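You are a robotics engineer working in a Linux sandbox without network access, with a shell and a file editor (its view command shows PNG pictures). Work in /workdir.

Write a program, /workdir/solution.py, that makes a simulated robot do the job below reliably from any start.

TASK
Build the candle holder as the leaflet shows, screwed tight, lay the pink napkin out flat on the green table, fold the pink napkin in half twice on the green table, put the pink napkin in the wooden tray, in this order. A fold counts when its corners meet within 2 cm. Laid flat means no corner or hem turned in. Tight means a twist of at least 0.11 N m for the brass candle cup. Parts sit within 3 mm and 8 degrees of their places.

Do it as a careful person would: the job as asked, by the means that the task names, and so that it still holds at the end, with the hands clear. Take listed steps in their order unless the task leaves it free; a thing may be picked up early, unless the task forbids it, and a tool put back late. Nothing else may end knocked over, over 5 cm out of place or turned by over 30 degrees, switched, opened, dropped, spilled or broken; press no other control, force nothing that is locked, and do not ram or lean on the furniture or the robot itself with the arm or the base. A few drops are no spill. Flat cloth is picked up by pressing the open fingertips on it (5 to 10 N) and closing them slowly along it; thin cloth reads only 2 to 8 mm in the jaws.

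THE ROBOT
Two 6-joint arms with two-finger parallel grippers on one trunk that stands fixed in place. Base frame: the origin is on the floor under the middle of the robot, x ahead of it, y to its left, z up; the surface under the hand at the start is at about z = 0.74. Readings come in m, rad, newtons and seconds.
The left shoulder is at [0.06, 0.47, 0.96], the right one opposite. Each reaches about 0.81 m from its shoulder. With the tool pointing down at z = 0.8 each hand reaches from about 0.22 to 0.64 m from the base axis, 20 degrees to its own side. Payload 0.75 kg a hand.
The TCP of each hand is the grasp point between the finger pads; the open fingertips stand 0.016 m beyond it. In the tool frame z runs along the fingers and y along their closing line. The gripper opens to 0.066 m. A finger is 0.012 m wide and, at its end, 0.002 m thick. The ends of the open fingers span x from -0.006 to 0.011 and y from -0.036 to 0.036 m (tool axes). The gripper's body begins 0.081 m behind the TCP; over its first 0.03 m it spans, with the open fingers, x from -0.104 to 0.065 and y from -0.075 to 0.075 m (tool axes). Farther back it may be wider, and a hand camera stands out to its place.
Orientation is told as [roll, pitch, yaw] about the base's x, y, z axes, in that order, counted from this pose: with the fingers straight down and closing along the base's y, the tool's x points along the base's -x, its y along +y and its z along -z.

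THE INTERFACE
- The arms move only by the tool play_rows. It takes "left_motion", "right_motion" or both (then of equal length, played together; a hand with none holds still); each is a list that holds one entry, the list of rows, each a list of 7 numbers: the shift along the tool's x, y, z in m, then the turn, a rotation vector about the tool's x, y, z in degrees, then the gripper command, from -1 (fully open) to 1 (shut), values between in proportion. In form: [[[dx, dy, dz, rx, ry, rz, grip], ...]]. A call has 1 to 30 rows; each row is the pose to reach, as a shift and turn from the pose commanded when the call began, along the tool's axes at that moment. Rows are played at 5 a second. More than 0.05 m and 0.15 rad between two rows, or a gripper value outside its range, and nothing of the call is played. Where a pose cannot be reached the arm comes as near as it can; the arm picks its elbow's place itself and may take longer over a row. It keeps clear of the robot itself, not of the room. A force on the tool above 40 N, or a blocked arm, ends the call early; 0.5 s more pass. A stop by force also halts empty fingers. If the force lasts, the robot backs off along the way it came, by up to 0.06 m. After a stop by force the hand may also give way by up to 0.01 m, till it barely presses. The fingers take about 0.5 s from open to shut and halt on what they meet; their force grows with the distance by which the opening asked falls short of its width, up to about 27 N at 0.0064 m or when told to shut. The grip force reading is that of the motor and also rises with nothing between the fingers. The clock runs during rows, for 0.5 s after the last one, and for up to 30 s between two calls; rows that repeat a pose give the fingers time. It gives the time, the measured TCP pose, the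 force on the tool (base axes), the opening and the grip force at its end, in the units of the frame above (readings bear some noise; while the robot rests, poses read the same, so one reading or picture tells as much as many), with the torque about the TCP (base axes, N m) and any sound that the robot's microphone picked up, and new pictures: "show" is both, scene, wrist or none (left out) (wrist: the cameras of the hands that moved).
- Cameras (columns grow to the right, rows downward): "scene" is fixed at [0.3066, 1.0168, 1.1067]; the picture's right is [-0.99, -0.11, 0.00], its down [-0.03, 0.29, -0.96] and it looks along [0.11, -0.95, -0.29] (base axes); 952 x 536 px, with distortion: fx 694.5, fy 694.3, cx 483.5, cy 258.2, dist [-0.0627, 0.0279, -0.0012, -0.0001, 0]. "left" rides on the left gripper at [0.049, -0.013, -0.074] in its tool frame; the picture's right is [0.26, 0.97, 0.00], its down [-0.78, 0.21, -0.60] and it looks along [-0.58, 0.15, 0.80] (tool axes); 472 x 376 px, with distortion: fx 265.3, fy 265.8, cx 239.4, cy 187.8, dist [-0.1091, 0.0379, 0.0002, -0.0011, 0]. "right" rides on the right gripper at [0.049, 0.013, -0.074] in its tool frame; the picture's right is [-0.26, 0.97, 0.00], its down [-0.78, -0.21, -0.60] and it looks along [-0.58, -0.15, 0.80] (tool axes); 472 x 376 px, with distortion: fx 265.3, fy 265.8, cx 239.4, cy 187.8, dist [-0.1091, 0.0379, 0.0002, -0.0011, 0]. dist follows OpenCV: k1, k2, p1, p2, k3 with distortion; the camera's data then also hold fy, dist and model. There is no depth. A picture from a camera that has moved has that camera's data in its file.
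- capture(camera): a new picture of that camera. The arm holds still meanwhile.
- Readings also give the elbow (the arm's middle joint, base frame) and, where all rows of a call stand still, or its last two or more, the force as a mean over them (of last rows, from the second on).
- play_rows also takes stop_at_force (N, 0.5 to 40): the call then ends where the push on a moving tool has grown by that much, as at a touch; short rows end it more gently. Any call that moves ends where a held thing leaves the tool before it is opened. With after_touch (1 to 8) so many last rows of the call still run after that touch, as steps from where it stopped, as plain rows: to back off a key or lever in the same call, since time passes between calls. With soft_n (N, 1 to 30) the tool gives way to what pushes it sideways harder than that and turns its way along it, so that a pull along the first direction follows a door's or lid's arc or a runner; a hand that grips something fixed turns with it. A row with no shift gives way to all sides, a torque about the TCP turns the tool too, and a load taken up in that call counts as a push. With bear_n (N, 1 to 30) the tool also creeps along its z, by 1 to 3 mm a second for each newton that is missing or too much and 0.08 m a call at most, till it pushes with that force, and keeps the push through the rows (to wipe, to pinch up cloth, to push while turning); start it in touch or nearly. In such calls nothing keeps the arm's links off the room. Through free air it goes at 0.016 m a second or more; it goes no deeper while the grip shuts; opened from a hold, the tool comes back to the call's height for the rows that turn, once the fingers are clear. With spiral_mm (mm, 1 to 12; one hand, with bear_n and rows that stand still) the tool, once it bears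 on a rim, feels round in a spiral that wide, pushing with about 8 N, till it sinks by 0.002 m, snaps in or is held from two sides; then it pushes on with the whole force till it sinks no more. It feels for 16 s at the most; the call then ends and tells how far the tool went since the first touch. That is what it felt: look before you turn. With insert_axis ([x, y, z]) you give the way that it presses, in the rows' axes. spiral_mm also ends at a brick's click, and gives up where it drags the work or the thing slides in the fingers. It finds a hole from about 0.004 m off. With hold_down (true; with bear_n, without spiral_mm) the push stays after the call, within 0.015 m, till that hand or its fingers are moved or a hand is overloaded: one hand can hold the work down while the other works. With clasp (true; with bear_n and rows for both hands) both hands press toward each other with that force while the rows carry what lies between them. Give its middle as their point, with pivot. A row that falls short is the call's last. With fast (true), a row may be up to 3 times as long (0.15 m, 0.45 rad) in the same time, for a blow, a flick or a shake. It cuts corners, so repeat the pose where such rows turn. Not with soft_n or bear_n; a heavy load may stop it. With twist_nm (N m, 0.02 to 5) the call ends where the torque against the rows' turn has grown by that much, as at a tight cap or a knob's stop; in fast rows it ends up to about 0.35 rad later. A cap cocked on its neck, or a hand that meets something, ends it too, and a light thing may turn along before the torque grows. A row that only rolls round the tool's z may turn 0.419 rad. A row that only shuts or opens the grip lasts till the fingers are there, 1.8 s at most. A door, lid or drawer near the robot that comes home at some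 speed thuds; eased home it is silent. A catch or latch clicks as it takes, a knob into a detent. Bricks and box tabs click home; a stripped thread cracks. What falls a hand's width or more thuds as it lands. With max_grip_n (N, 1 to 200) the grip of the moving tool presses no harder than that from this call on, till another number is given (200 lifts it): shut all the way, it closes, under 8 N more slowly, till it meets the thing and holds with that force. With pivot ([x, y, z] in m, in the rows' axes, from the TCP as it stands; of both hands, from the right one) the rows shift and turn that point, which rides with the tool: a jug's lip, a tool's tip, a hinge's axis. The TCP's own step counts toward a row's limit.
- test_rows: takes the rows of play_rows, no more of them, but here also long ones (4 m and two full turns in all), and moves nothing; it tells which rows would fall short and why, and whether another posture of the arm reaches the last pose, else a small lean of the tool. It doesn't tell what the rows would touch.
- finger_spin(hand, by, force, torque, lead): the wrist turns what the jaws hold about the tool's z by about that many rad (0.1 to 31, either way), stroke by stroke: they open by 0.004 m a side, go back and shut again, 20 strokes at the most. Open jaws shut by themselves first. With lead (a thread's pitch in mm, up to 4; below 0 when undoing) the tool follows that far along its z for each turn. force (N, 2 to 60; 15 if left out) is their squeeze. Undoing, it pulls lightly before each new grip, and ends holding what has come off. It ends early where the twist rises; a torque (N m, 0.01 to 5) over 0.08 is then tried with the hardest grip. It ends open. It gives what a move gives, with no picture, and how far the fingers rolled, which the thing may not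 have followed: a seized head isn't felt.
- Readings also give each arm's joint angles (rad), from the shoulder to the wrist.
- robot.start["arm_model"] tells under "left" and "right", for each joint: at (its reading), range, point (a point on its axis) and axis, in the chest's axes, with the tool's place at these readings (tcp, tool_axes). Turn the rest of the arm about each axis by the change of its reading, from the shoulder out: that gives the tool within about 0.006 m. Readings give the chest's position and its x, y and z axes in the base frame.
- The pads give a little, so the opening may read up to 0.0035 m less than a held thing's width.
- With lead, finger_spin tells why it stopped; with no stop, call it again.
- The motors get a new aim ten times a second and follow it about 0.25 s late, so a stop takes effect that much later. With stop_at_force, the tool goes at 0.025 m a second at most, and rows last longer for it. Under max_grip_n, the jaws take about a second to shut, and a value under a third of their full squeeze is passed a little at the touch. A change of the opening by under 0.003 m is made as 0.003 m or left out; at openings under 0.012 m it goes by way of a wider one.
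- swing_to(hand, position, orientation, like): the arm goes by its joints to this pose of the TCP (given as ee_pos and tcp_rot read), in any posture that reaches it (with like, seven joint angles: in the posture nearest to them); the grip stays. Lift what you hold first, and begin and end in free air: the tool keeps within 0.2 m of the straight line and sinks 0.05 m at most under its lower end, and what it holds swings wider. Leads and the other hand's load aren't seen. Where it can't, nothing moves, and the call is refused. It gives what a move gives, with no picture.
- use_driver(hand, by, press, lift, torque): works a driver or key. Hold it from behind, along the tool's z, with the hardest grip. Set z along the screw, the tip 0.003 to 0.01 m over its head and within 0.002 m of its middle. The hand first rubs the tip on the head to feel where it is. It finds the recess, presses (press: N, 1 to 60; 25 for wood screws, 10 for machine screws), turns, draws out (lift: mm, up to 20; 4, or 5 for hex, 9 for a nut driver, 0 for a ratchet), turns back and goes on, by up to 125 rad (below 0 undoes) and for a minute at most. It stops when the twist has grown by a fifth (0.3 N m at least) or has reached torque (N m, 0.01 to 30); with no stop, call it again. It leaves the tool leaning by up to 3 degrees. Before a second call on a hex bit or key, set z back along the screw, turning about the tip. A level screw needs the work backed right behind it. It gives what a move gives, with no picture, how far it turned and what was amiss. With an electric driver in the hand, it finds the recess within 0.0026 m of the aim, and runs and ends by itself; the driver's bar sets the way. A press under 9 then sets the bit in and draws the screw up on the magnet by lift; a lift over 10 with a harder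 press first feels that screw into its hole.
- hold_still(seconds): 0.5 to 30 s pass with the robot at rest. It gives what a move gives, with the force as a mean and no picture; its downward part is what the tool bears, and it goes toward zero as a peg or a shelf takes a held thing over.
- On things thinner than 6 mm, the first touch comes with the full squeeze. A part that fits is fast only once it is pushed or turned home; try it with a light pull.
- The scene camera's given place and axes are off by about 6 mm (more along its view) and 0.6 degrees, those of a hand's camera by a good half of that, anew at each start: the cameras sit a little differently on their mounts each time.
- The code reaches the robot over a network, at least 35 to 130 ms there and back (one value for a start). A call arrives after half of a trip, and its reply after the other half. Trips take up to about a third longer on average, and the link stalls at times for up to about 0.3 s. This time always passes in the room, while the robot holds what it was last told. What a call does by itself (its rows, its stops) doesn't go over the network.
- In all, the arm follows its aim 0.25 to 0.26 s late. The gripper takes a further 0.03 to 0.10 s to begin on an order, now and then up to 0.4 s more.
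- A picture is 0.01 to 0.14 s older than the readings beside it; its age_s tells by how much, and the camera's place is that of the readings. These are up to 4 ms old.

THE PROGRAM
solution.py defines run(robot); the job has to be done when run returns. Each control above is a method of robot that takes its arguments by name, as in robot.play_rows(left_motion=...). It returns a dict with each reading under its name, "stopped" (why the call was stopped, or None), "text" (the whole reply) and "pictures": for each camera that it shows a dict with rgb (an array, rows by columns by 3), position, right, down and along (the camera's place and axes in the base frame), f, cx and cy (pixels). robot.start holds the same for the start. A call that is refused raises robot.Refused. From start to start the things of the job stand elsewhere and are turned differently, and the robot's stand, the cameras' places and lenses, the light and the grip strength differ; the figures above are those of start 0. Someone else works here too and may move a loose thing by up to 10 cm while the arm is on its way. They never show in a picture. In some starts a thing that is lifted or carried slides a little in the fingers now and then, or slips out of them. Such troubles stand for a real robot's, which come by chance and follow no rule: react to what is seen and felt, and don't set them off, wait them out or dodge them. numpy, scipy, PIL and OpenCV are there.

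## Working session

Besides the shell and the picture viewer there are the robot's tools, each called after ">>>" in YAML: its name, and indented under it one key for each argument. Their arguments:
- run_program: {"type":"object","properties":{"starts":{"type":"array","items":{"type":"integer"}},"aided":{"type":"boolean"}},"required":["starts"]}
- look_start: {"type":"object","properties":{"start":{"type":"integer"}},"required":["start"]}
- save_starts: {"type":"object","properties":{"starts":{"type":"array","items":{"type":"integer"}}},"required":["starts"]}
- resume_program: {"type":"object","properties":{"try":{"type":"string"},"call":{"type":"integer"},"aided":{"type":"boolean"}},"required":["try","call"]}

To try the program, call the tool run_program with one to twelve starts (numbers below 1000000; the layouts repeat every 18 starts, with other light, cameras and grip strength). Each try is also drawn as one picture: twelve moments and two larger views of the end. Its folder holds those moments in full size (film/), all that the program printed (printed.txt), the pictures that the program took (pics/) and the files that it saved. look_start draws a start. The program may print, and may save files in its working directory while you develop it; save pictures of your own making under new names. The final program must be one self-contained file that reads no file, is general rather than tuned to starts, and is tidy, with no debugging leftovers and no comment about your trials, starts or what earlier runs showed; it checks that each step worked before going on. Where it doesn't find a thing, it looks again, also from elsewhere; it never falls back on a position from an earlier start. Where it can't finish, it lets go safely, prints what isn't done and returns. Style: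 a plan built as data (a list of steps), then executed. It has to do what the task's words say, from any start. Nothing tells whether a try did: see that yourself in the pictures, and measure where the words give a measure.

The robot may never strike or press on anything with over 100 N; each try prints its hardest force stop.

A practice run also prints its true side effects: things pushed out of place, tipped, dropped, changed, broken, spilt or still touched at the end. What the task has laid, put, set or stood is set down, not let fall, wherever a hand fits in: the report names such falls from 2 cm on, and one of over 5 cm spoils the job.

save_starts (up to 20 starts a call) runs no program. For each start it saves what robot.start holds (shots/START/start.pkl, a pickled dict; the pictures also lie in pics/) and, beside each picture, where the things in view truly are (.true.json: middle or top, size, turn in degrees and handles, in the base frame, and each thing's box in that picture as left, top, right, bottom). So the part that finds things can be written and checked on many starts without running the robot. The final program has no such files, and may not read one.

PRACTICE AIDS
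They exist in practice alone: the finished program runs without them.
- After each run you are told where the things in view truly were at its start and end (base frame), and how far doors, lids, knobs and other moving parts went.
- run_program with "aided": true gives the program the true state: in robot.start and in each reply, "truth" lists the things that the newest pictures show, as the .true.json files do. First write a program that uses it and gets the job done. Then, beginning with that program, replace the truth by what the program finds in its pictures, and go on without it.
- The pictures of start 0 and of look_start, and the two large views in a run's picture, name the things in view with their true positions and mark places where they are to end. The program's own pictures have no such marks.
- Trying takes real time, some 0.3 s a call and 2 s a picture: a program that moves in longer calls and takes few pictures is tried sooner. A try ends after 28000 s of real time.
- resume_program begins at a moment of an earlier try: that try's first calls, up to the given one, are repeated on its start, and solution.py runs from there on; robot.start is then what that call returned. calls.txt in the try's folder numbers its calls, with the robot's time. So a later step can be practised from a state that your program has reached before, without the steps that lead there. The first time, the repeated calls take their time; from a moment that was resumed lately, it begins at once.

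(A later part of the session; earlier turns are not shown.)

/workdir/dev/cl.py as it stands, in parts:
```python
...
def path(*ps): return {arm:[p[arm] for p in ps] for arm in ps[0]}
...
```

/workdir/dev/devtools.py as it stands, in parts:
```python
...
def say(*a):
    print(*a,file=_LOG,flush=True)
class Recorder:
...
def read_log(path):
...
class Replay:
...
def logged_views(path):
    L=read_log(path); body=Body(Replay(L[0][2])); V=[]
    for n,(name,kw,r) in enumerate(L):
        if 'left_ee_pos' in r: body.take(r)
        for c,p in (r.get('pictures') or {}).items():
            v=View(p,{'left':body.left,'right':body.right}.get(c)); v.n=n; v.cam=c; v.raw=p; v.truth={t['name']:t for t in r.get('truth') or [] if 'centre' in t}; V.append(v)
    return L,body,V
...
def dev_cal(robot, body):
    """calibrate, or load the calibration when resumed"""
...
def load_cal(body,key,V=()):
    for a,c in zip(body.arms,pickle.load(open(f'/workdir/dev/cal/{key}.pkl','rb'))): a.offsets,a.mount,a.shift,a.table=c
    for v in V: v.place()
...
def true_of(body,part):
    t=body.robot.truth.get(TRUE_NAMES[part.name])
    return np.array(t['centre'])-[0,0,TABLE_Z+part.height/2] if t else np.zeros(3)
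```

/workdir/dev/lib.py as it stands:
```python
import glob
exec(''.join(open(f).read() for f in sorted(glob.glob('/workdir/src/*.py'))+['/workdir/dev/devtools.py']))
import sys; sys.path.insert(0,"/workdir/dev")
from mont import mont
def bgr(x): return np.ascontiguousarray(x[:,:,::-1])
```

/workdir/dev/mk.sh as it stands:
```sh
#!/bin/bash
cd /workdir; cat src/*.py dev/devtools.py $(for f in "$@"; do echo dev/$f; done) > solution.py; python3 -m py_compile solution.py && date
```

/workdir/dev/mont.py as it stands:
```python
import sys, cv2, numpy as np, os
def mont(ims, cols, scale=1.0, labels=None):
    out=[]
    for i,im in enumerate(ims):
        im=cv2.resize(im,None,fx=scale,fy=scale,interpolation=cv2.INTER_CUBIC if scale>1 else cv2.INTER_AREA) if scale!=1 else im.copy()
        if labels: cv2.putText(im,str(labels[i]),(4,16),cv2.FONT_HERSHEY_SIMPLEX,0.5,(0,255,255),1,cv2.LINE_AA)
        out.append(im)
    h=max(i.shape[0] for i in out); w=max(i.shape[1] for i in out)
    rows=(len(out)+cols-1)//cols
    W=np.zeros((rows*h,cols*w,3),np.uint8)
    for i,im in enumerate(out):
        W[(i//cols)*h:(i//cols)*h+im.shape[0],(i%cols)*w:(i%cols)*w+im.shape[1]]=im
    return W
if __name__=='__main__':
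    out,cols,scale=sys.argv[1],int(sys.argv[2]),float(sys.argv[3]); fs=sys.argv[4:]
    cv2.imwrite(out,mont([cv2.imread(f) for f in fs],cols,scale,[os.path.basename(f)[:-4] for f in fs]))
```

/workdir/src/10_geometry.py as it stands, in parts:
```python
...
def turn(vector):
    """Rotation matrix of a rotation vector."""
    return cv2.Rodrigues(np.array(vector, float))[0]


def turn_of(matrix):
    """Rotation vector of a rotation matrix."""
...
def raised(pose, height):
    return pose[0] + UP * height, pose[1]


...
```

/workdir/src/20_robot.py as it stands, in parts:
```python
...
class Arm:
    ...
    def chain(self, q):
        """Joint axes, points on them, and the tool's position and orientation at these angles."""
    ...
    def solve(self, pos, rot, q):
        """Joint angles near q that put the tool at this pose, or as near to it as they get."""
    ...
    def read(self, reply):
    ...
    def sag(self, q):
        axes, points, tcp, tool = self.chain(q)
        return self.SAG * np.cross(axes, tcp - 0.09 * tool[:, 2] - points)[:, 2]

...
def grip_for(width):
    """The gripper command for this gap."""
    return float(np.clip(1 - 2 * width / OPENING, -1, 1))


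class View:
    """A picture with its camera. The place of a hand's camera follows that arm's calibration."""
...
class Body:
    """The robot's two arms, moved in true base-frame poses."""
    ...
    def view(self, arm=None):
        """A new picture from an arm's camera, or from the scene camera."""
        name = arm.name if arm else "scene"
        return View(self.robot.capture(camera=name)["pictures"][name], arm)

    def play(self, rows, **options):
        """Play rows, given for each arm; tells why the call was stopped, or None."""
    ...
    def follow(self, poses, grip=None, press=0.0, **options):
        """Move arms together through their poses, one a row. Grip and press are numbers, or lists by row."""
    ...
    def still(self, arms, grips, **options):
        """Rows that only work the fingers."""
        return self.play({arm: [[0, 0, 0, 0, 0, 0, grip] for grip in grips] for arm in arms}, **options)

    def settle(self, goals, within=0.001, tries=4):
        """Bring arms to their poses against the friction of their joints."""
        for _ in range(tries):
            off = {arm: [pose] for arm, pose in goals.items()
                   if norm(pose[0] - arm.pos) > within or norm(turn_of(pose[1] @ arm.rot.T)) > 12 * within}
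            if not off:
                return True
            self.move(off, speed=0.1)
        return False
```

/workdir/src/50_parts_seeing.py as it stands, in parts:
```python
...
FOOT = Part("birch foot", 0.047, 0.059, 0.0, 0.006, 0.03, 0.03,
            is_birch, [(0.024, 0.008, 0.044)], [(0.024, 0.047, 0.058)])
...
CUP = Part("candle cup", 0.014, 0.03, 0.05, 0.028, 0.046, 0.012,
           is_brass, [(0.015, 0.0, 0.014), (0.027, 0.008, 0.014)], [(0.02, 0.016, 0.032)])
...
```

```bash
cd /workdir; grep -hE '^W |spiral|finger_spin' runs/032_start11/dev.txt | sed 's/np.float64//g; s/  */ /g; s/0\.0/.0/g' | cut -c1-330 | grep -v 'W sight'
```

```text
W near birch foot [0.433 0.362] 0.95 [-.001 0. 0. ] [ .006 -.001 -.0005]
W grip birch foot .0046 [-.0002 .0007 -.0007] [-.0007 .0009 -.0006] [2.56 0.22 4.41]
W put birch foot [0.4308 0.438 0.7396]
W stack birch foot [0.4318 0.4375] 0.95 [ .0062 -.0015 -.0005] [ .0062 -.0015]
W near leaf collar [0.299 0.368] 0.89 [.001 0. 0. ] [.004 0. 0. ]
W grip leaf collar .016 [ .0023 -.0001 .0015] [ .0027 -.0007 -.0021] [-8.19 3.1 25.77]
W hand leaf collar [-.001 0. ] 0.83 true off [-.003 .001 .0685] believed [-0. .0012]
W above true off [-.004 0. .0615] believed [-.0016 -.0003]
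W tried [ .0011 -.0009 -.0064] [ 2.25 -0.59 3.01]
W seat [-.0005 -.0002 .0018] [-7.9 0. 12.2]
W stack leaf collar [0.4303 0.4375] 0.85 [ .0047 -.0015 .024 ] [ .0057 -.0025]
W near berry ring [0.374 0.207] 0.88 [0. 0. 0.] [ .005 -.001 0. ]
W grip berry ring .0566 [-.0005 .0012 -.0008] [-0. .001 -.0003] [-0.84 0.67 6.94]
W hand berry ring [ .002 -.0005] 0.81 true off [-.001 0. .0725] believed [-.0026 -.0003]
W above true off [0. .001 .0645] believed [-.0014 .0002]
W tried [ .0008 .001 -.0014] [-1.88 -0.97 13.92]
 [100] t=124.2 rt=199 play_rows {'bear_n': 6, 'spiral_mm': 5} l:5 [0.4413, 0.4353, 0.7922] F[-1.1, -0.6, 1.7] Tz.0 w.0566 stopped in row 5 (left hand): it sank and bears again, or is held from two sides; the commanded pose is now the measured one the left tool went since the first touch: [.004, .0008, -.0222]
W spiral [ .0053 .002 -.0233] [-1.14 -0.32 7.44]
W seat [-.0003 -.0007 -.0003] [-6.7 -1. 7.5]
W stack berry ring [0.437 0.438] 0.87 [ .006 -.002 .036] [ .005 -.002]
W near drip dish [0.557 0.248] 0.94 [.002 0. 0. ] [ .002 -.002 -.0005]
W grip drip dish .0517 [ .0002 .0008 -.001 ] [.0009 .0009 .0001] [-3. 2.41 6.7 ]
W hand drip dish [.0025 0. ] 0.88 true off [-.004 -.001 .069] believed [-.003 -.0018]
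W above true off [-.002 0. .064] believed [-.0006 .0001]
W tried [ .0015 -.0006 -.0065] [1.27 .06 3.08]
W seat [ .0002 -.0005 -.0004] [ 0.7 -0.2 10.3]
W stack drip dish [0.4375 0.437 ] 0.96 [ .0035 -.001 .0475] [ .0045 -.001 ]
W near candle cup [0.57 0.15] 0.92 [ .001 -.001 0. ] [ .003 -.002 0. ]
W grip candle cup .0258 [-.0011 .0025 -.004 ] [ .0004 .0005 -.0001] [-4.9 2.75 2.53]
W put candle cup [0.4545 0.223 0.7376]
W near candle cup [0.4565 0.222 ] 0.93 [0. 0. 0.] [ .0035 -.001 0. ]
W grip candle cup .0255 [ .0001 .0004 -.0014] [-.001 -.0001 -.0011] [ 0.35 -0.41 4.24]
W hand candle cup [-.008 -.005] 0.59 true off [-.001 -.001 .0715] believed [-.0016 -.0008]
W above true off [ 0. -.002 .0645] believed [ .0001 -.0006]
W tried [ .0006 .0006 -.0057] [ 0.92 -0.56 3.91]
W seat [.0006 .0006 .0033] [ 0.92 -0.56 3.91]
 [182] t=273.7 rt=419 finger_spin {'hand': 'left', 'by': 14, 'lead': 1.0, 'torque': 0.15} l:0 [0.4437, 0.4333, 0.7998] F[2.4, -0.1, 2.4] Tz.06 w.0661 
W spin [-.0012 .0005 -.0184] [0.443 0.436 .052] [-175.0, -2.0]
 [184] t=327.6 rt=493 finger_spin {'hand': 'left', 'by': 14, 'lead': 1.0, 'torque': 0.15} l:0 [0.4465, 0.4315, 0.7954] F[-0.1, -0.9, 4.3] Tz.08 w.0578 the arm has no room for the strokes
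W spin [ .0016 .0001 -.023 ] [0.441 0.434 .052] [-174.0, -1.0]
W stack candle cup [0.4225 0.44 ] 0.68 [ .0195 -.007 .052 ] [ .0195 -.007 ]
W near candle [0.301 0.465] 0.69 [0. .001 0. ] [ .002 -.002 -.0005]
W grip candle .0194 [-.0013 .0006 -.0013] [-.001 .0004 -.0003] [1.41 1.29 2.68]
W hand candle [-.002 .001] 0.65 true off [-.015 .007 .091] believed [.0019 .0018]
W above true off [-.016 .005 .087] believed [.0005 .0001]
W tried [.0033 .0008 .0008] [ 1.02 0.37 14.67]
 [213] t=373.2 rt=588 play_rows {'bear_n': 6, 'spiral_mm': 5} l:5 [0.4245, 0.4293, 0.8711] F[7.3, -4.8, 8.4] Tz.08 w.0194 the left tool went since the first touch: [-.0068, -.0086, -.0013]
W spiral [-.0032 -.0083 -.0005] [-0.12 0.16 8.9 ]
W seat [-.0117 .0032 -.02 ] [ 2.9 -1.5 2.4]
W stack candle [0.4054 0.4337] 0.15 [-.0424 .0043 -.0265] [ .0416 -.0007]
```

```bash
cd /workdir; cat > dev/w.sh <<'P'
#!/bin/bash
# usage: w.sh RUN_startS [pattern] [exclude]
grep -hE "${2:-^W |spiral|finger_spin|stopped|sound}" /workdir/runs/$1/dev.txt | grep -vE "${3:-zzzz}" | sed 's/np.float64//g; s/  */ /g; s/0\.0/.0/g; s/the commanded pose is now the measured one//; s/the left tool went since the first touch/went/' | cut -c1-${W:-230}
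P
chmod +x dev/w.sh; dev/w.sh 032_start16 '' 'W (sight|near)'; echo; dev/w.sh 032_start2 '' 'W (sight|near)' | tail -22; python3 - <<'P'
import sys; sys.path.insert(0,'/workdir/dev')
from lib import *
L=read_log('runs/032_start11')
for n in (182,184): print(n,L[n][2]['text'][:700].replace('\n',' | '))
P
```

```text
W grip birch foot .0046 [-.0014 .0008 -.0015] [-.001 .0013 -.0016] [-0.18 -0.1 2.83]
W put birch foot [0.5208 0.3896 0.7379]
W stack birch foot [0.5223 0.3891] 0.92 [ .0117 -.0051 -.0005] [ .0117 -.0051]
W grip leaf collar .0166 [-0. -.0006 .0008] [-.0001 .0003 -.0019] [ 0.56 -0.37 10.57]
W hand leaf collar [ .0015 -.001 ] 0.83 true off [-.005 -.001 .0725] believed [-.0039 -.0009]
W above true off [-.001 0. .0645] believed [.0004 .0004]
W tried [-.0001 -.0002 -.0055] [ 1.52 -0.77 3.76]
W seat [-.0025 .0003 -.0011] [-10.9 1.4 6.5]
W stack leaf collar [0.5183 0.3901] 0.84 [ .0117 -.0051 .024 ] [ .0117 -.0051]
W grip berry ring .0568 [-.0033 .0004 -.0037] [-.0008 -.0008 -0. ] [.01 0.35 4.99]
W hand berry ring [ .005 -.0015] 0.79 true off [ .002 -.003 .0755] believed [-.0021 -.0017]
W above true off [ .004 -.001 .0665] believed [-.0004 .0007]
W tried [ .001 .0004 -.0039] [1.85 0.32 4.28]
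 [101] t=139.7 rt=210 play_rows {'bear_n': 6, 'spiral_mm': 5} l:5 [0.5357, 0.3875, 0.8129] F[-8.6, -0.8, 10.9] Tz.04 w.0568 went: [.0038, .0024, -.0028]
W spiral [ .0059 .003 -.0067] [-0.61 -0.1 8.83]
W seat [ .0063 -0. .0052] [ 0.4 -0.4 20.2]
W stack berry ring [0.5392 0.4081] 0.19 [.0578 .0039 .012 ] [-.0062 -.0231]
W grip drip dish .0528 [-.0008 -.0045 .0014] [ .0006 -.0034 .0002] [-9.73 5.11 6.1 ]
W put drip dish [0.498 0.2182 0.742 ]
W grip drip dish .0522 [-.0021 -.001 -.0025] [ .0005 -.002 -0. ] [-8.03 3.61 4.07]
W hand drip dish [.0045 0. ] 0.92 true off [.019 .017 .078] believed [ .0003 -.0001]
W above true off [.02 .016 .067] believed [-.0007 -.001 ]
W tried [ .0002 -.0004 -.0052] [ 2.06 -0.28 3.5 ]
W seat [ .0016 -.0004 .0008] [ 0.8 -0.3 10.4]
W stack drip dish [0.5317 0.3986] .03 [ 0.1243 -.0246 -0.7405] [ .0013 -.0136]
W grip candle cup .0246 [-.0001 .0008 -0. ] [ .0007 .0011 -.0001] [1.49 0.22 4.19]
 [176] t=215.2 rt=319 play_rows l:9 [0.4778, 0.3314, 0.8617] F[3.5, -0.7, 0.4] Tz-0.14 w.0 stopped in row 6 (left hand): the held thing left the tool; 
W FAILED the candle cup has slipped out

W grip drip dish .0529 [-.0017 -.0019 .0006] [-.0017 -.0014 -.0001] [-2.39 -0.4 7.23]
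W hand drip dish [.0005 0. ] 0.89 true off [-.003 -.002 .078] believed [-.0001 -.0005]
W above true off [-.005 -.002 .064] believed [-.0017 -.0007]
W tried [-.0001 -.0007 -.0008] [-2.95 0.31 13.73]
 [135] t=162.7 rt=249 play_rows {'bear_n': 6, 'spiral_mm': 5} l:5 [0.458, 0.4831, 0.8042] F[-2.1, -0.9, 2.2] Tz.05 w.0529 stopped in row 5 (left hand): it sank and bears again, or is held from two sides;  went: [.0065, .0051, -.01
W spiral [ .0064 .0041 -.0117] [-1.1 -0.23 8.66]
W seat [ .0008 .0005 -.0009] [2. 1. 7.8]
W stack drip dish [0.4627 0.4805] 0.96 [-.0047 .0015 .0475] [-.0057 .0015]
W grip candle cup .0267 [ .0012 .0001 -.0023] [-.0005 -.0008 -.0017] [-0.18 0.56 2.91]
W put candle cup [0.5794 0.4934 0.7378]
W grip candle cup .0265 [ .0007 .0009 -.0005] [-.002 -.0002 -.0018] [-1.82 -0.21 2.92]
W hand candle cup [-.008 -.007] 0.7 true off [-.001 .002 .0695] believed [-.0028 .0014]
W above true off [ .002 -.001 .0645] believed [ .0006 -.0013]
W tried [ .004 -.0019 -.0005] [ 0.69 -0.97 12.09]
 [185] t=225.7 rt=361 play_rows {'bear_n': 6, 'spiral_mm': 5} l:5 [0.4693, 0.4946, 0.8167] F[-2.4, -0.1, -0.6] Tz.01 w.0265 stopped in row 5 (left hand): it sank and bears again, or is held from two sides;  went: [.0051, .0128, -.
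W spiral [ .0095 .0109 -.0112] [ 0.73 -0.47 8.37]
W seat [ 0. 0. -.0022] [ 0.73 -0.47 8.37]
 [187] t=268.4 rt=414 finger_spin {'hand': 'left', 'by': 14, 'lead': 1.0, 'torque': 0.15} l:0 [0.4712, 0.4899, 0.8075] F[-0.6, -0.8, -0.4] Tz-.04 w.0655 the twist at the wrist rose to the torque asked for
W spin [ .0022 -.0049 -.0113] [0.468 0.495 .049] [-83.0, 71.0]
 [189] t=295.0 rt=466 finger_spin {'hand': 'left', 'by': 14, 'lead': 1.0, 'torque': 0.15} l:0 [0.4717, 0.4857, 0.8073] F[0.4, 1.3, 0.6] Tz-.09 w.0262 the arm has no room for the strokes
W spin [ .0031 -.0084 -.0112] [0.472 0.484 .048] [-89.0, 23.0]
W FAILED a part is out of reach
182 t: 273.7 | left_ee_pos: [0.4437, 0.4333, 0.7998] | left_tcp_rot: [-0.049, 0.01, 3.089] | left_force: [2.4, -0.1, 2.4] | left_mean force: [0.44, 0.11, 2.0] | left_torque: [0.09, 0.05, 0.06] | left_width: 0.0661 | left_grasp_force: 0.1 | left_joint angles: [0.12, 0.405, 0.0, 1.957, -0.072, 0.775, -3.023] | left_elbow: [0.2321, 0.449, 1.212] | right_ee_pos: [0.2977, -0.4223, 1.0067] | right_tcp_rot: [-0.007, 0.005, 0.196] | right_force: [0.5, -1.3, 0.1] | right_mean force: [-0.2, -0.11, 0.19] | right_torque: [0.02, -0.02, 0.01] | right_width: 0.0661 | right_grasp_force: 0.1 | right_joint angles: [0.204, -0.365, 0.0, 2.121, -0.007, 1.393, 0.009] | right_elbow: [0.01, -0.4801, 1.2622] | chest position: [0.0001, 0.0, 0.9599] | chest axe
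184 t: 327.6 | left_ee_pos: [0.4465, 0.4315, 0.7954] | left_tcp_rot: [-0.077, 0.023, -3.138] | left_force: [-0.1, -0.9, 4.3] | left_torque: [-0.02, -0.17, 0.08] | left_width: 0.0578 | left_grasp_force: 15.6 | left_joint angles: [0.14, 0.419, 0.0, 1.951, -0.117, 0.763, -2.915] | left_elbow: [0.235, 0.4449, 1.2099] | right_ee_pos: [0.2977, -0.4223, 1.0067] | right_tcp_rot: [-0.007, 0.005, 0.196] | right_force: [0.0, -0.6, -0.5] | right_torque: [-0.01, -0.02, -0.01] | right_width: 0.0661 | right_grasp_force: 0.1 | right_joint angles: [0.204, -0.365, 0.0, 2.121, -0.007, 1.393, 0.009] | right_elbow: [0.01, -0.4801, 1.2622] | chest position: [0.0001, -0.0001, 0.9599] | chest axes: [[1.0, 0.0, 0.0], [0.0, 1.0, 0.0001], [0.0, -0.0001, 1.0
```

```bash
cd /workdir; python3 - <<'P'
s=open('/workdir/src/20_robot.py').read()
s=s.replace('''    def settle(self, goals''','''    def roll(self, arm, angle, step=0.4, grip=None, **options):
        """Turn only the last joint, by this much a row."""
        count = math.ceil(abs(angle) / step)
        arm.aim = arm.aim + np.r_[np.zeros(5), angle]
        grip = arm.grip if grip is None else grip
        return self.play({arm: [[0, 0, 0, 0, 0, math.degrees(angle) * (k + 1) / count, grip] for k in range(count)]}, **options)

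    def settle(self, goals''')
open('/workdir/src/20_robot.py','w').write(s)
P
cat > dev/y2.py <<'P'
def run(robot):
    robot=Recorder(robot); body=Body(robot); dev_cal(robot,body); a=body.left
    def rep(tag):
        body.view(a); t=robot.truth
        say('W',tag,'q5',round(a.q[5],3),'Tz',a.torque[2],'F',a.force,'pos',a.pos,'w',a.width,true_of(body,CUP),true_of(body,FOOT)[:2],[t[n]['yaw'] for n in ('birch foot','brass drip dish','brass candle cup')],t['brass candle cup']['tilt'])
    rep('start'); p=a.pose
    body.follow({a:[raised(p,-0.002)]*3},press=5); rep('pressed')
    for k in range(4):
        for j in range(2 if k else 1):
            body.roll(a,2.6,0.3); rep(f'turn{k}')
            if abs(a.torque[2])>0.2: break
        if abs(a.torque[2])>0.2 or k==3: break
        p=a.pose; body.follow({a:[p]*2}); body.still([a],[grip_for(0.04)]*2); body.roll(a,-2.6-a.q[5]); 
        p=(p[0],a.rot); body.settle({a:p}); body.still([a],[grip_for(0.03),1,1]); body.follow({a:[raised(p,-0.001)]*3},press=5); rep('regrip')
P
dev/mk.sh y2.py; sed -n '176,183p' runs/032_start11/calls.txt | cut -c1-100
```

```text
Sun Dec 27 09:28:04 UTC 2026
176 198.5 s play_rows
177 199.3 s play_rows
178 200.2 s play_rows
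179 200.3 s capture
180 201.9 s play_rows
181 202.0 s capture
182 273.7 s finger_spin
183 273.8 s capture
```

>>> resume_program:
  try: "032_start11"
  call: 181
  aided: true

```text
start 11: the program ran to its end; ended at 216 s after 15 calls; force stops 0; side effects: ch cup is still touched; picture: runs/033_start11/film.png
truly, at the start (base frame, m): birch foot middle [0.439, 0.361, 0.769], turned 174.0 degrees; teal leaf collar middle [0.303, 0.368, 0.746], turned 88.0 degrees; red berry ring middle [0.379, 0.206, 0.746], turned 72.0 degrees; brass drip dish middle [0.559, 0.246, 0.745], turned 171.0 degrees; short red candle middle [0.303, 0.463, 0.777], turned 33.0 degrees; brass candle cup middle [0.573, 0.148, 0.755], turned 120.0 degrees; pink napkin middle [0.395, 0.024, 0.756], its own corners [[0.436, 0.031, 0.741], [0.473, -0.026, 0.748], [0.392, -0.087, 0.741], [0.309, 0.135, 0.741]], 31% lying open; green table top [0.555, 0.0, 0.74], turned -90.0 degrees; wooden tray top [0.422, -0.355, 0.745], turned -86.0 degrees; wooden tray middle [0.422, -0.355, 0.754], turned -86.0 degrees
truly, at the end (base frame, m): birch foot middle [0.437, 0.436, 0.769], turned 175.0 degrees; teal leaf collar middle [0.436, 0.436, 0.77], turned 104.0 degrees; red berry ring middle [0.437, 0.436, 0.782], turned 107.0 degrees; brass drip dish middle [0.438, 0.437, 0.793], turned -129.0 degrees; short red candle middle [0.303, 0.463, 0.777], turned 33.0 degrees; brass candle cup middle [0.437, 0.436, 0.807], turned -61.0 degrees; pink napkin middle [0.395, 0.024, 0.756], its own corners [[0.436, 0.031, 0.741], [0.473, -0.026, 0.748], [0.392, -0.087, 0.741], [0.309, 0.135, 0.741]], 31% lying open; wooden tray top [0.422, -0.355, 0.745], turned -86.0 degrees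; wooden tray middle [0.422, -0.355, 0.754], turned -86.0 degrees; twine roll middle [0.385, -0.6, 0.759], turned -90.0 degrees; brown mailer left inner wall middle [0.36, -0.706, 0.741], turned to -0.0 degrees (shut 90.0, open 0.0); candle holder leaflet middle [0.766, 0.185, 0.873], turned -84.0 degrees; brown mailer left wall top middle [0.36, -0.735, 0.741], turned to -0.0 degrees (shut 90.0, open 0.0); brown mailer left outer wall middle [0.36, -0.765, 0.741], turned to -0.0 degrees (shut 90.0, open 0.0); brown mailer left front ear middle [0.283, -0.773, 0.741], turned to -0.0 degrees (shut 90.0, open 0.0)
truly, parts that move: brown mailer left inner wall turns from 90 (shut) to 0 (open) degrees: -0 at the start, -0 to -0 on the way, -0 at the end; brown mailer left outer wall turns from 90 (shut) to 0 (open) degrees: -0 at the start, -0 to -0 on the way, -0 at the end; brown mailer left front ear turns from 90 (shut) to 0 (open) degrees: -0 at the start, -0 to -0 on the way, -0 at the end; brown mailer left back ear turns from 90 (shut) to 0 (open) degrees: 0 at the start, 0 to 0 on the way, 0 at the end; brown mailer left wall top turns from 90 (shut) to 0 (open) degrees: -0 at the start, -0 to -0 on the way, -0 at the end
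```

```bash
cd /workdir; dev/w.sh 033_start11
```

```text
W start q5 -.044 Tz .07 F [ 1.1 -0.6 2.6] pos [0.4377 0.4376 0.8212] w .0255 [0.443 0.436 .054] [0.443 0.436] [-174.0, -17.0, 148.0] 1
W pressed q5 -.053 Tz -.01 F [0.32 0.21 4.41] pos [0.4322 0.4378 0.8118] w .0262 [0.443 0.435 .053] [0.443 0.435] [-174.0, -17.0, 148.0] 0
 [4] t=205.5 rt=14 play_rows l:9 [0.438, 0.4351, 0.811] F[-1.8, -0.2, 2.3] Tz.08 w.0255 stopped in row 5 (left hand): the held thing left the tool; 
W turn0 q5 -1.411 Tz .08 F [-1.8 -0.2 2.3] pos [0.4315 0.4381 0.8109] w .0255 [0.439 0.427 .053] [0.439 0.427] [177.0, 153.0, 102.0] 0
W regrip q5 -0.243 Tz 0.19 F [ 1. -1.35 11.49] pos [0.4313 0.4377 0.8105] w .0255 [0.438 0.435 .053] [0.438 0.435] [176.0, -128.0, 10.0] 0
W turn1 q5 -2.835 Tz 0.15 F [-1.1 -1.7 8.1] pos [0.4327 0.4378 0.8096] w .0255 [0.437 0.436 .052] [0.437 0.436] [176.0, -129.0, -48.0] 0
W turn1 q5 -3.055 Tz 0.25 F [ 1.5 -1.5 9.1] pos [0.4326 0.4376 0.8095] w .0255 [0.437 0.436 .052] [0.437 0.436] [175.0, -129.0, -61.0] 0
```

```bash
cd /workdir; sed -i 's/arm.aim = arm.aim + np.r_\[np.zeros(5), angle\]/arm.aim = arm.aim - np.r_[np.zeros(5), angle]/' src/20_robot.py
cat > dev/y2.py <<'P'
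def run(robot):
    robot=Recorder(robot); body=Body(robot); dev_cal(robot,body); a=body.left; a.grip=1
    def rep(tag):
        body.view(a); t=robot.truth
        say('W',tag,'q5',round(-math.degrees(a.q[5])),'Tz',a.torque[2],'Fz',a.force[2],a.pos,a.width,true_of(body,CUP),[t[n]['yaw'] for n in ('birch foot','brass drip dish','brass candle cup')])
    rep('start'); p=a.pose
    body.follow({a:[raised(p,-0.002)]*3},press=5); rep('pressed')
    for k in range(4):
        while a.q[5]>-2.3:
            if body.roll(a,min(1.3,a.q[5]+2.6),0.2): body.follow({a:[raised(a.pose,-0.001)]*2},press=5)
            rep(f'turn{k}')
            if abs(a.torque[2])>0.3: return
        if k==3: break
        p=a.pose; body.follow({a:[p]*2}); body.still([a],[grip_for(0.036)]*2); body.roll(a,a.q[5]-2.6); 
        p=(p[0],a.rot); body.settle({a:p}); body.still([a],[grip_for(0.03),1,1]); body.follow({a:[raised(p,-0.001)]*3},press=5); rep('regrip')
P
dev/mk.sh y2.py
```

```text
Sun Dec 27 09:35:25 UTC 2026
```

>>> resume_program:
  try: "032_start11"
  call: 181
  aided: true

```text
start 11: the program ran to its end; ended at 264 s after 54 calls; force stops 0; side effects: ch cup is still touched; picture: runs/034_start11/film.png
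truly, at the start (base frame, m): birch foot middle [0.439, 0.361, 0.769], turned 174.0 degrees; teal leaf collar middle [0.303, 0.368, 0.746], turned 88.0 degrees; red berry ring middle [0.379, 0.206, 0.746], turned 72.0 degrees; brass drip dish middle [0.559, 0.246, 0.745], turned 171.0 degrees; short red candle middle [0.303, 0.463, 0.777], turned 33.0 degrees; brass candle cup middle [0.573, 0.148, 0.755], turned 120.0 degrees; pink napkin middle [0.395, 0.024, 0.756], its own corners [[0.436, 0.031, 0.741], [0.473, -0.026, 0.748], [0.392, -0.087, 0.741], [0.309, 0.135, 0.741]], 31% lying open; green table top [0.555, 0.0, 0.74], turned -90.0 degrees; wooden tray top [0.422, -0.355, 0.745], turned -86.0 degrees; wooden tray middle [0.422, -0.355, 0.754], turned -86.0 degrees
truly, at the end (base frame, m): birch foot middle [0.44, 0.433, 0.769], turned -175.0 degrees; teal leaf collar middle [0.441, 0.433, 0.77], turned 107.0 degrees; red berry ring middle [0.44, 0.432, 0.782], turned 96.0 degrees; brass drip dish middle [0.44, 0.432, 0.793], turned -171.0 degrees; short red candle middle [0.303, 0.463, 0.777], turned 33.0 degrees; brass candle cup middle [0.44, 0.433, 0.805], turned -173.0 degrees; pink napkin middle [0.395, 0.024, 0.756], its own corners [[0.436, 0.031, 0.741], [0.473, -0.026, 0.748], [0.392, -0.087, 0.741], [0.309, 0.135, 0.741]], 31% lying open; wooden tray top [0.422, -0.355, 0.745], turned -86.0 degrees; wooden tray middle [0.422, -0.355, 0.754], turned -86.0 degrees; twine roll middle [0.385, -0.6, 0.759], turned -90.0 degrees; brown mailer left inner wall middle [0.36, -0.706, 0.741], turned to -0.0 degrees (shut 90.0, open 0.0); candle holder leaflet middle [0.766, 0.185, 0.873], turned -84.0 degrees; brown mailer left wall top middle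 [0.36, -0.735, 0.741], turned to -0.0 degrees (shut 90.0, open 0.0); brown mailer left outer wall middle [0.36, -0.765, 0.741], turned to -0.0 degrees (shut 90.0, open 0.0); brown mailer left front ear middle [0.283, -0.773, 0.741], turned to -0.0 degrees (shut 90.0, open 0.0)
truly, parts that move: brown mailer left inner wall turns from 90 (shut) to 0 (open) degrees: -0 at the start, -0 to -0 on the way, -0 at the end; brown mailer left wall top turns from 90 (shut) to 0 (open) degrees: -0 at the start, -0 to -0 on the way, -0 at the end; brown mailer left outer wall turns from 90 (shut) to 0 (open) degrees: -0 at the start, -0 to -0 on the way, -0 at the end; brown mailer left front ear turns from 90 (shut) to 0 (open) degrees: -0 at the start, -0 to -0 on the way, -0 at the end
```

```bash
cd /workdir; dev/w.sh 034_start11
```

```text
W start q5 3 Tz .07 Fz 2.7 [0.4378 0.4376 0.8212] .0255 [0.443 0.436 .054] [-174.0, -17.0, 148.0]
W pressed q5 3 Tz 0.15 Fz 15.52 [0.4374 0.4377 0.82 ] .0255 [0.442 0.435 .053] [-174.0, -17.0, 147.0]
W turn0 q5 77 Tz 0.15 Fz 17.2 [0.4371 0.4366 0.8195] .0255 [0.442 0.435 .053] [-174.0, -17.0, 73.0]
W turn0 q5 149 Tz 0.14 Fz 17.7 [0.436 0.437 0.8194] .0251 [0.442 0.435 .052] [-174.0, -17.0, 1.0]
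W regrip q5 -148 Tz -.09 Fz 14.35 [0.436 0.4385 0.8186] .0262 [0.443 0.435 .052] [-174.0, -17.0, 1.0]
W turn1 q5 -74 Tz 0.13 Fz 13.1 [0.4378 0.4389 0.818 ] .0262 [0.443 0.435 .052] [-174.0, -17.0, -73.0]
W turn1 q5 0 Tz 0.17 Fz 11.2 [0.4385 0.4373 0.818 ] .0262 [0.442 0.435 .052] [-174.0, -17.0, -149.0]
W turn1 q5 74 Tz 0.18 Fz 14.1 [0.4371 0.4356 0.8175] .0262 [0.442 0.435 .052] [-174.0, -17.0, 137.0]
W turn1 q5 149 Tz 0.19 Fz 13.8 [0.435 0.4364 0.8172] .0262 [0.442 0.435 .052] [-175.0, -17.0, 62.0]
W regrip q5 -149 Tz 0.13 Fz 12.42 [0.4341 0.4364 0.8165] .0262 [0.441 0.433 .052] [-174.0, -17.0, 62.0]
W turn2 q5 -75 Tz 0.18 Fz 12.5 [0.4356 0.4371 0.8162] .0262 [0.441 0.433 .051] [-174.0, -17.0, -12.0]
W turn2 q5 0 Tz 0.11 Fz 11.3 [0.4364 0.4354 0.8159] .0262 [0.441 0.434 .051] [-175.0, -171.0, -87.0]
W turn2 q5 74 Tz 0.2 Fz 11.7 [0.4356 0.4339 0.8155] .0262 [0.441 0.434 .051] [-175.0, -171.0, -161.0]
W turn2 q5 149 Tz 0.2 Fz 14.3 [0.4339 0.4349 0.8151] .0262 [0.441 0.434 .051] [-175.0, -171.0, 125.0]
W regrip q5 -149 Tz 0.16 Fz 15.3 [0.4337 0.4351 0.8146] .0255 [0.44 0.432 .051] [-175.0, -171.0, 125.0]
W turn3 q5 -75 Tz 0.15 Fz 14.8 [0.4347 0.4351 0.8145] .0255 [0.44 0.432 .051] [-175.0, -171.0, 5.0]
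W turn3 q5 0 Tz 0.18 Fz 13.3 [0.4354 0.4345 0.814 ] .0255 [0.44 0.433 .05 ] [-175.0, -171.0, -24.0]
W turn3 q5 74 Tz 0.15 Fz 14.7 [0.4345 0.4338 0.8138] .0255 [0.44 0.433 .05 ] [-175.0, -171.0, -99.0]
W turn3 q5 149 Tz 0.27 Fz 12.6 [0.4336 0.4341 0.8136] .0255 [0.44 0.433 .05 ] [-175.0, -171.0, -173.0]
```

```bash
cd /workdir; cat > dev/y2.py <<'P'
def run(robot):
    robot=Recorder(robot); body=Body(robot); dev_cal(robot,body); a=body.left; a.grip=1
    def rep(tag):
        body.view(a); t=robot.truth
        say('W',tag,'q5',round(-math.degrees(a.q[5]),1),'cmd',round(-math.degrees(a.aim[5]),1),'Tz',a.torque[2],'Fz',a.force[2],a.width,true_of(body,CUP),[t[n]['yaw'] for n in ('birch foot','brass candle cup')])
    p=a.pose; body.still([a],[grip_for(0.036)]*2); body.follow({a:[raised(p,0.008)]*2}); body.roll(a,a.q[5]-1.0)
    p=(p[0],a.rot); body.settle({a:p}); body.still([a],[grip_for(0.03),1,1]); body.follow({a:[raised(p,-0.001)]*3},press=8); rep('regrip')
    for k in range(22):
        body.roll(a,0.05 if k<10 else 0.1,0.05); rep('step')
P
dev/mk.sh y2.py; tail -1 runs/034_start11/calls.txt
```

```text
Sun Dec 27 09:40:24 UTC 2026
235 263.6 s capture
```

>>> resume_program:
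  try: "034_start11"
  call: 235
  aided: true

```text
start 11: the program ran to its end; ended at 296 s after 52 calls; force stops 0; side effects: ch cup is still touched; picture: runs/035_start11/film.png
truly, at the start (base frame, m): birch foot middle [0.439, 0.361, 0.769], turned 174.0 degrees; teal leaf collar middle [0.303, 0.368, 0.746], turned 88.0 degrees; red berry ring middle [0.379, 0.206, 0.746], turned 72.0 degrees; brass drip dish middle [0.559, 0.246, 0.745], turned 171.0 degrees; short red candle middle [0.303, 0.463, 0.777], turned 33.0 degrees; brass candle cup middle [0.573, 0.148, 0.755], turned 120.0 degrees; pink napkin middle [0.395, 0.024, 0.756], its own corners [[0.436, 0.031, 0.741], [0.473, -0.026, 0.748], [0.392, -0.087, 0.741], [0.309, 0.135, 0.741]], 31% lying open; green table top [0.555, 0.0, 0.74], turned -90.0 degrees; wooden tray top [0.422, -0.355, 0.745], turned -86.0 degrees; wooden tray middle [0.422, -0.355, 0.754], turned -86.0 degrees
truly, at the end (base frame, m): birch foot middle [0.436, 0.434, 0.769], turned 158.0 degrees; teal leaf collar middle [0.437, 0.435, 0.77], turned 81.0 degrees; red berry ring middle [0.437, 0.434, 0.782], turned 72.0 degrees; brass drip dish middle [0.437, 0.434, 0.793], turned 165.0 degrees; short red candle middle [0.303, 0.463, 0.777], turned 33.0 degrees; brass candle cup middle [0.437, 0.434, 0.805], turned 98.0 degrees; pink napkin middle [0.395, 0.024, 0.756], its own corners [[0.436, 0.031, 0.741], [0.473, -0.026, 0.748], [0.392, -0.087, 0.741], [0.309, 0.135, 0.741]], 31% lying open; green table top [0.555, 0.0, 0.74], turned -90.0 degrees; wooden tray top [0.422, -0.355, 0.745], turned -86.0 degrees; wooden tray middle [0.422, -0.355, 0.754], turned -86.0 degrees; twine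 roll middle [0.385, -0.6, 0.759], turned -90.0 degrees; brown mailer left inner wall middle [0.36, -0.706, 0.741], turned to -0.0 degrees (shut 90.0, open 0.0); candle holder leaflet middle [0.766, 0.185, 0.873], turned -84.0 degrees; brown mailer left wall top middle [0.36, -0.735, 0.741], turned to -0.0 degrees (shut 90.0, open 0.0); brown mailer left outer wall middle [0.36, -0.765, 0.741], turned to -0.0 degrees (shut 90.0, open 0.0); brown mailer left front ear middle [0.283, -0.773, 0.741], turned to -0.0 degrees (shut 90.0, open 0.0)
truly, parts that move: brown mailer left inner wall turns from 90 (shut) to 0 (open) degrees: -0 at the start, -0 to -0 on the way, -0 at the end; brown mailer left wall top turns from 90 (shut) to 0 (open) degrees: -0 at the start, -0 to -0 on the way, -0 at the end; brown mailer left outer wall turns from 90 (shut) to 0 (open) degrees: -0 at the start, -0 to -0 on the way, -0 at the end; brown mailer left front ear turns from 90 (shut) to 0 (open) degrees: -0 at the start, -0 to -0 on the way, -0 at the end
```

```bash
cd /workdir; dev/w.sh 035_start11
```

```text
W regrip q5 -55.7 cmd -55.6 Tz .08 Fz 8.36 .0266 [0.439 0.433 .05 ] [-173.0, -167.0]
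W step q5 -52.9 cmd -52.7 Tz 0.1 Fz 9.0 .0266 [0.439 0.433 .05 ] [-173.0, -17.0]
W step q5 -5.0 cmd -49.9 Tz 0.1 Fz 9.4 .0266 [0.439 0.433 .05 ] [-173.0, -173.0]
W step q5 -47.4 cmd -47.0 Tz 0.13 Fz 8.6 .0266 [0.439 0.433 .05 ] [-173.0, -176.0]
W step q5 -44.3 cmd -44.1 Tz 0.13 Fz 8.1 .0266 [0.439 0.433 .05 ] [-173.0, -179.0]
W step q5 -41.5 cmd -41.3 Tz 0.1 Fz 8.6 .0266 [0.439 0.433 .05 ] [-173.0, 179.0]
W step q5 -38.6 cmd -38.4 Tz .09 Fz 8.2 .0266 [0.439 0.433 .05 ] [-173.0, 176.0]
W step q5 -35.5 cmd -35.5 Tz 0.14 Fz 8.2 .0262 [0.439 0.433 .05 ] [-173.0, 173.0]
W step q5 -33.0 cmd -32.7 Tz 0.12 Fz 8.5 .0262 [0.439 0.433 .05 ] [-173.0, 17.0]
W step q5 -3.0 cmd -29.8 Tz .09 Fz 6.4 .0262 [0.439 0.433 .05 ] [-173.0, 167.0]
W step q5 -27.1 cmd -27.0 Tz 0.11 Fz 8.0 .0262 [0.438 0.433 .05 ] [-174.0, 164.0]
W step q5 -21.6 cmd -21.2 Tz 0.14 Fz 8.2 .0262 [0.438 0.433 .05 ] [-174.0, 159.0]
W step q5 -15.8 cmd -15.5 Tz 0.14 Fz 9.0 .0262 [0.438 0.433 .05 ] [-174.0, 153.0]
W step q5 -9.9 cmd -9.8 Tz 0.2 Fz 7.6 .0262 [0.438 0.433 .05 ] [-174.0, 147.0]
W step q5 -4.5 cmd -4.0 Tz 0.17 Fz 9.0 .0262 [0.438 0.433 .05 ] [-175.0, 142.0]
W step q5 1.4 cmd 1.7 Tz 0.24 Fz 9.1 .0262 [0.438 0.433 .05 ] [-175.0, 136.0]
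W step q5 7.1 cmd 7.4 Tz 0.26 Fz 6.9 .0262 [0.437 0.433 .05 ] [-176.0, 131.0]
W step q5 12.4 cmd 13.2 Tz 0.44 Fz 8.4 .0262 [0.437 0.433 .05 ] [-179.0, 125.0]
W step q5 18.1 cmd 18.9 Tz 0.42 Fz 8.7 .0262 [0.437 0.433 .05 ] [177.0, 12.0]
W step q5 23.8 cmd 24.6 Tz 0.42 Fz 8.0 .0262 [0.437 0.434 .05 ] [172.0, 115.0]
W step q5 29.5 cmd 30.3 Tz 0.42 Fz 9.2 .0262 [0.437 0.434 .05 ] [167.0, 109.0]
W step q5 34.8 cmd 36.1 Tz 0.42 Fz 9.3 .0262 [0.437 0.434 .05 ] [163.0, 104.0]
W step q5 40.5 cmd 41.8 Tz 0.42 Fz 8.8 .0262 [0.437 0.434 .05 ] [158.0, 98.0]
```

```bash
cd /workdir; sed -i 's/s\/0\\.0\/.0\/g;/s\/\\b0\\.0\/.0\/g;/' dev/w.sh; cat > dev/h6.py <<'P'
import sys; sys.path.insert(0,'/workdir/dev')
from lib import *
for run in sys.argv[1:]:
    L=read_log('runs/'+run); body=Body(Replay(L[0][2])); a=body.left
    cmd=a.chain(a.q+a.sag(a.q))[2:]; qc=a.q+a.sag(a.q); R=[]
    for n,(name,kw,r) in enumerate(L[1:],1):
        if name!='play_rows' or 'left_motion' not in kw: continue
        if r['stopped'] or 'bear_n' in kw: break
        m=np.array(kw['left_motion'][0]); q0=a.q.copy(); qc0=qc.copy(); c0=cmd
        for row in m: cmd=(c0[0]+c0[1]@row[:3],c0[1]@turn(np.radians(row[3:6]))); qc=a.solve(*cmd,qc)
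        a.read(r); R.append((n,qc-qc0,a.q-q0,qc-a.sag(a.q)-a.q,len(m)))
    print(run)
    for n,dc,dq,res,k in R:
        if (run==sys.argv[1] and 55<n<75): print(n,k,'dcmd',np.round(dc*1000).astype(int),'dq',np.round(dq*1000).astype(int),'res',np.round(res*1000,1))
    for j in range(6):
        for lo,hi in ((0.0015,0.01),(0.01,0.06),(0.06,9)):
            p=[x[3][j] for x in R if lo<x[2][j]<hi]; m=[x[3][j] for x in R if lo<-x[2][j]<hi]
            if p and m: print(f' j{j} {lo}: {500*(np.median(p)-np.median(m)):.1f} mid {500*(np.median(p)+np.median(m)):.1f} sd {1000*np.std(p):.1f}/{1000*np.std(m):.1f} n{len(p)+len(m)}',end=' |')
        print()
P
python3 dev/h6.py 032_start11 032_start16 032_start2
```

```text
032_start11
56 1 dcmd [ 0  0 14 -2 -2  8] dq [ 0 -1  1  0 -3  0] res [-8.3 -6.2  1.6  0.5  0.9  2.6]
57 1 dcmd [ 0  1  3 -2  1  7] dq [-1  2  0 -8  0 16] res [-7.2 -7.4  4.4  6.1  1.6 -6.4]
58 1 dcmd [ 1 -1  3  6  1 -9] dq [ 0 -1  2 10  8 -9] res [-6.5 -7.6  5.6  1.5 -5.5 -6.4]
59 3 dcmd [  1  78   4  -4 -70   0] dq [  1  55   6  -7 -66   5] res [ -6.8  15.4   3.3   4.2  -9.2 -11.3]
60 2 dcmd [  0  19 -13   3 -15  -5] dq [-1  2 -1  0 -1 -1] res [ -5.8  32.1  -8.8   7.1 -23.1 -15.1]
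61 4 dcmd [0 0 0 0 0 0] dq [ -1  11  -5  -3 -13   6] res [ -5.3  21.7  -4.    9.9 -10.4 -21.3]
62 2 dcmd [ -3 -81  -6  -7  61  18] dq [ -2 -47  -5   5  50  -3] res [ -5.9 -12.6  -4.5  -2.4   1.2  -0.7]
63 8 dcmd [-311  100 -462   -3  372    0] dq [-314   87 -455   -5  373   -8] res [-3.4  5.7 -9.6 -0.1  1.   7.6]
65 1 dcmd [  6  16  19   2 -23   7] dq [  0  13   0   2 -16   9] res [ 3.3  7.7  9.  -0.  -5.4  5.2]
66 1 dcmd [ 3  0  5  0 -4 -8] dq [ 1  1  8 -5 -7  2] res [ 5.1  6.6  6.8  4.8 -3.3 -5.1]
67 1 dcmd [  2  -1 -14   5   2  -5] dq [-1  0  1 10 -3 -8] res [ 7.5  5.1 -7.8 -0.4  2.  -2.4]
68 1 dcmd [  2 -17  -3  -5   5   8] dq [ 5  1 -3 -9 11  5] res [  4.6 -12.2  -7.6   3.2  -4.2   0.5]
70 5 dcmd [ -6  43  22   4 -42  -8] dq [  0  24   8   2 -46   1] res [-1.5  7.1  6.1  5.  -0.1 -8.5]
71 4 dcmd [ -3  65  12   2 -73  -3] dq [ -2  62  16   0 -75  -1] res [ -2.7  10.2   1.5   6.3   2.  -11.3]
72 2 dcmd [ -1  13 -11   1  -3  -2] dq [-1  3 -2  2  2 -3] res [ -3.1  20.4  -7.4   5.8  -3.  -10.6]
74 2 dcmd [  0 -28   0   0   5  -1] dq [ 0  0 -1  5  2 -3] res [-2.4 -7.4 -5.8  1.5  0.1 -8.2]
 j0 0.0015: 4.6 mid 0.2 sd 4.1/2.7 n14 | j0 0.06: 4.4 mid -0.1 sd 1.1/2.1 n13 |
 j1 0.0015: 7.3 mid 0.4 sd 11.7/7.1 n12 | j1 0.01: 11.6 mid -2.9 sd 5.1/2.5 n19 | j1 0.06: 9.6 mid 0.2 sd 1.8/9.5 n21 |
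 j2 0.0015: 5.9 mid -0.1 sd 2.0/5.1 n24 | j2 0.01: 9.5 mid -2.0 sd 2.6/2.9 n12 | j2 0.06: 10.4 mid -2.3 sd 6.5/1.3 n16 |
 j3 0.0015: -0.4 mid 0.7 sd 2.1/3.2 n37 | j3 0.01: -0.7 mid 3.5 sd 1.3/2.8 n4 | j3 0.06: 3.3 mid -0.6 sd 0.5/1.3 n4 |
 j4 0.0015: -0.9 mid -2.3 sd 2.8/3.3 n21 | j4 0.01: 1.1 mid -2.7 sd 3.3/4.8 n19 | j4 0.06: 2.5 mid -1.3 sd 3.3/4.3 n22 |
 j5 0.0015: 2.0 mid -3.2 sd 7.1/6.0 n31 | j5 0.01: 1.8 mid -4.1 sd 5.9/7.6 n8 | j5 0.06: 7.5 mid -0.1 sd 2.8/1.1 n10 |
032_start16
 j0 0.0015: 5.7 mid 0.4 sd 0.2/1.1 n9 | j0 0.06: 4.3 mid -0.2 sd 1.1/2.2 n13 |
 j1 0.0015: 9.6 mid -2.2 sd 10.4/9.3 n14 | j1 0.01: 13.0 mid -5.6 sd 2.2/3.1 n21 | j1 0.06: 10.5 mid -1.1 sd 2.1/9.9 n19 |
 j2 0.0015: 5.9 mid 1.9 sd 2.9/5.9 n25 | j2 0.01: 5.8 mid -0.1 sd 2.8/3.4 n14 | j2 0.06: 9.0 mid -2.6 sd 3.4/4.7 n17 |
 j3 0.0015: -0.5 mid -0.9 sd 2.4/1.9 n38 | j3 0.06: 1.1 mid -1.1 sd 1.8/3.6 n5 |
 j4 0.0015: -1.0 mid -3.9 sd 4.8/3.2 n18 | j4 0.01: -1.1 mid -0.7 sd 4.5/3.7 n22 | j4 0.06: -0.2 mid 0.9 sd 2.9/5.0 n20 |
 j5 0.0015: 1.3 mid -0.1 sd 3.1/3.9 n26 | j5 0.01: -1.1 mid 1.0 sd 3.6/2.1 n10 | j5 0.06: 4.3 mid -0.2 sd 2.3/2.9 n11 |
032_start2
 j0 0.0015: 2.8 mid 1.0 sd 2.7/2.7 n14 | j0 0.06: 6.3 mid -1.0 sd 2.8/3.9 n13 |
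 j1 0.0015: 7.8 mid -2.9 sd 10.1/8.1 n13 | j1 0.01: 11.5 mid -5.0 sd 2.9/4.2 n18 | j1 0.06: 10.3 mid -1.7 sd 4.4/8.9 n21 |
 j2 0.0015: 5.9 mid 1.3 sd 3.6/10.3 n25 | j2 0.01: 8.5 mid -0.8 sd 2.8/4.7 n12 | j2 0.06: 5.9 mid 1.4 sd 5.2/6.1 n17 |
 j3 0.0015: 0.1 mid 1.9 sd 2.6/2.2 n39 | j3 0.06: 3.0 mid -1.6 sd 2.7/0.4 n5 |
 j4 0.0015: 0.4 mid -2.8 sd 3.9/6.0 n22 | j4 0.01: 1.7 mid -2.9 sd 2.3/4.1 n19 | j4 0.06: 2.1 mid -0.2 sd 4.5/5.1 n23 |
 j5 0.0015: 2.5 mid -0.7 sd 3.8/3.6 n31 | j5 0.01: 1.0 mid -2.1 sd 1.8/1.7 n5 | j5 0.06: 8.3 mid 2.5 sd 5.7/3.5 n13 |
```

```bash
cd /workdir; python3 - <<'P'
import sys; sys.path.insert(0,'/workdir/dev')
from lib import *
L=read_log('runs/032_start11'); body=Body(Replay(L[0][2])); a=body.left; D=[]
for n,(name,kw,r) in enumerate(L[1:180],1):
    if 'left_ee_pos' not in r: continue
    a.read(r); j=np.array(r['left_joint angles'])[a.JOINTS]; p,R=a.chain(j)[2:]
    D.append(np.r_[a.q-j,a.reading[0]-p,turn_of(a.reading[1]@R.T)])
    if 54<n<70:
        c=(r.get('pictures') or {}).get('left'); e=''
        if c: v=View(c,a); e=np.round(1000*turn_of(v.told[1].T@R@(View(L[0][2]['pictures']['left']).told[1].T@a.tool).T),1)
        print(n,name[:4],j,r['left_ee_pos'],r['left_tcp_rot'],e)
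D=np.array(D)*1000; print(D.mean(0).round(1)); print(D.std(0).round(1)); print(np.diff(D,axis=0).std(0).round(1))
P
```

```text
55 play [ 0.426  0.202  2.442 -0.038  0.466 -0.056] [0.3053, 0.3626, 0.7786] [0.021, -0.03, -0.517] 
56 play [ 0.426  0.202  2.443 -0.038  0.463 -0.056] [0.3056, 0.3624, 0.7788] [0.021, -0.033, -0.517] 
57 play [ 0.426  0.202  2.443 -0.051  0.464 -0.035] [0.3058, 0.3635, 0.7783] [0.024, -0.031, -0.506] 
58 play [ 0.426  0.202  2.445 -0.04   0.471 -0.045] [0.3035, 0.3635, 0.7783] [0.019, -0.023, -0.506] 
59 play [ 0.426  0.257  2.45  -0.044  0.407 -0.045] [0.3035, 0.3633, 0.7632] [0.02, -0.028, -0.51] 
60 play [ 0.424  0.258  2.45  -0.044  0.405 -0.045] [0.3038, 0.3635, 0.7628] [0.02, -0.028, -0.51] 
61 play [ 0.424  0.269  2.445 -0.047  0.393 -0.04 ] [0.3064, 0.3626, 0.7607] [0.021, -0.035, -0.506] 
62 play [ 0.422  0.223  2.44  -0.042  0.442 -0.04 ] [0.3079, 0.3626, 0.7736] [0.021, -0.037, -0.501] 
63 play [ 0.108  0.309  1.984 -0.047  0.815 -0.051] [0.4383, 0.4356, 0.8296] [0.037, -0.032, -0.19] 
65 play [ 0.108  0.323  1.984 -0.045  0.798 -0.04 ] [0.4396, 0.4352, 0.8245] [0.035, -0.035, -0.18] 
66 play [ 0.11   0.323  1.993 -0.049  0.791 -0.038] [0.4378, 0.4357, 0.8225] [0.038, -0.033, -0.182] 
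67 play [ 0.11   0.325  1.993 -0.042  0.789 -0.044] [0.4378, 0.4345, 0.8221] [0.031, -0.035, -0.182] 
68 play [ 0.113  0.325  1.991 -0.049  0.798 -0.042] [0.4368, 0.4339, 0.8226] [0.037, -0.026, -0.188] 
[ 0.1 -0.6  0.8  0.2 -0.2 -0.  -0.2 -0.   0.1 -0.1  0.  -0. ]
[0.7 0.7 1.1 1.2 1.1 1.2 0.3 0.3 0.3 0.8 1.1 1. ]
[0.9 1.  1.5 1.5 1.5 1.5 0.4 0.3 0.4 1.1 1.5 1.4]
```

```bash
cd /workdir; python3 - <<'P'
import sys; sys.path.insert(0,'/workdir/dev')
from lib import *
L,body,V=logged_views('runs/032_start11'); load_cal(body,'11',V)
lines=open('runs/032_start11/dev.txt').read().split('\n'); ns=[int(lines[i-1].split('[')[1].split(']')[0]) for i,l in enumerate(lines) if l.startswith(('W hand','W stack'))]
ims=[]
for v in V:
    if v.n in ns:
        im=bgr(v.rgb); c=cv2.findContours((~v.free).astype(np.uint8),cv2.RETR_EXTERNAL,cv2.CHAIN_APPROX_NONE)[0]; cv2.drawContours(im,c,-1,(255,0,255),1); ims.append(im)
cv2.imwrite('v/a.png',mont(ims[:10],5,0.68))
P
```

```text
(no output)
```

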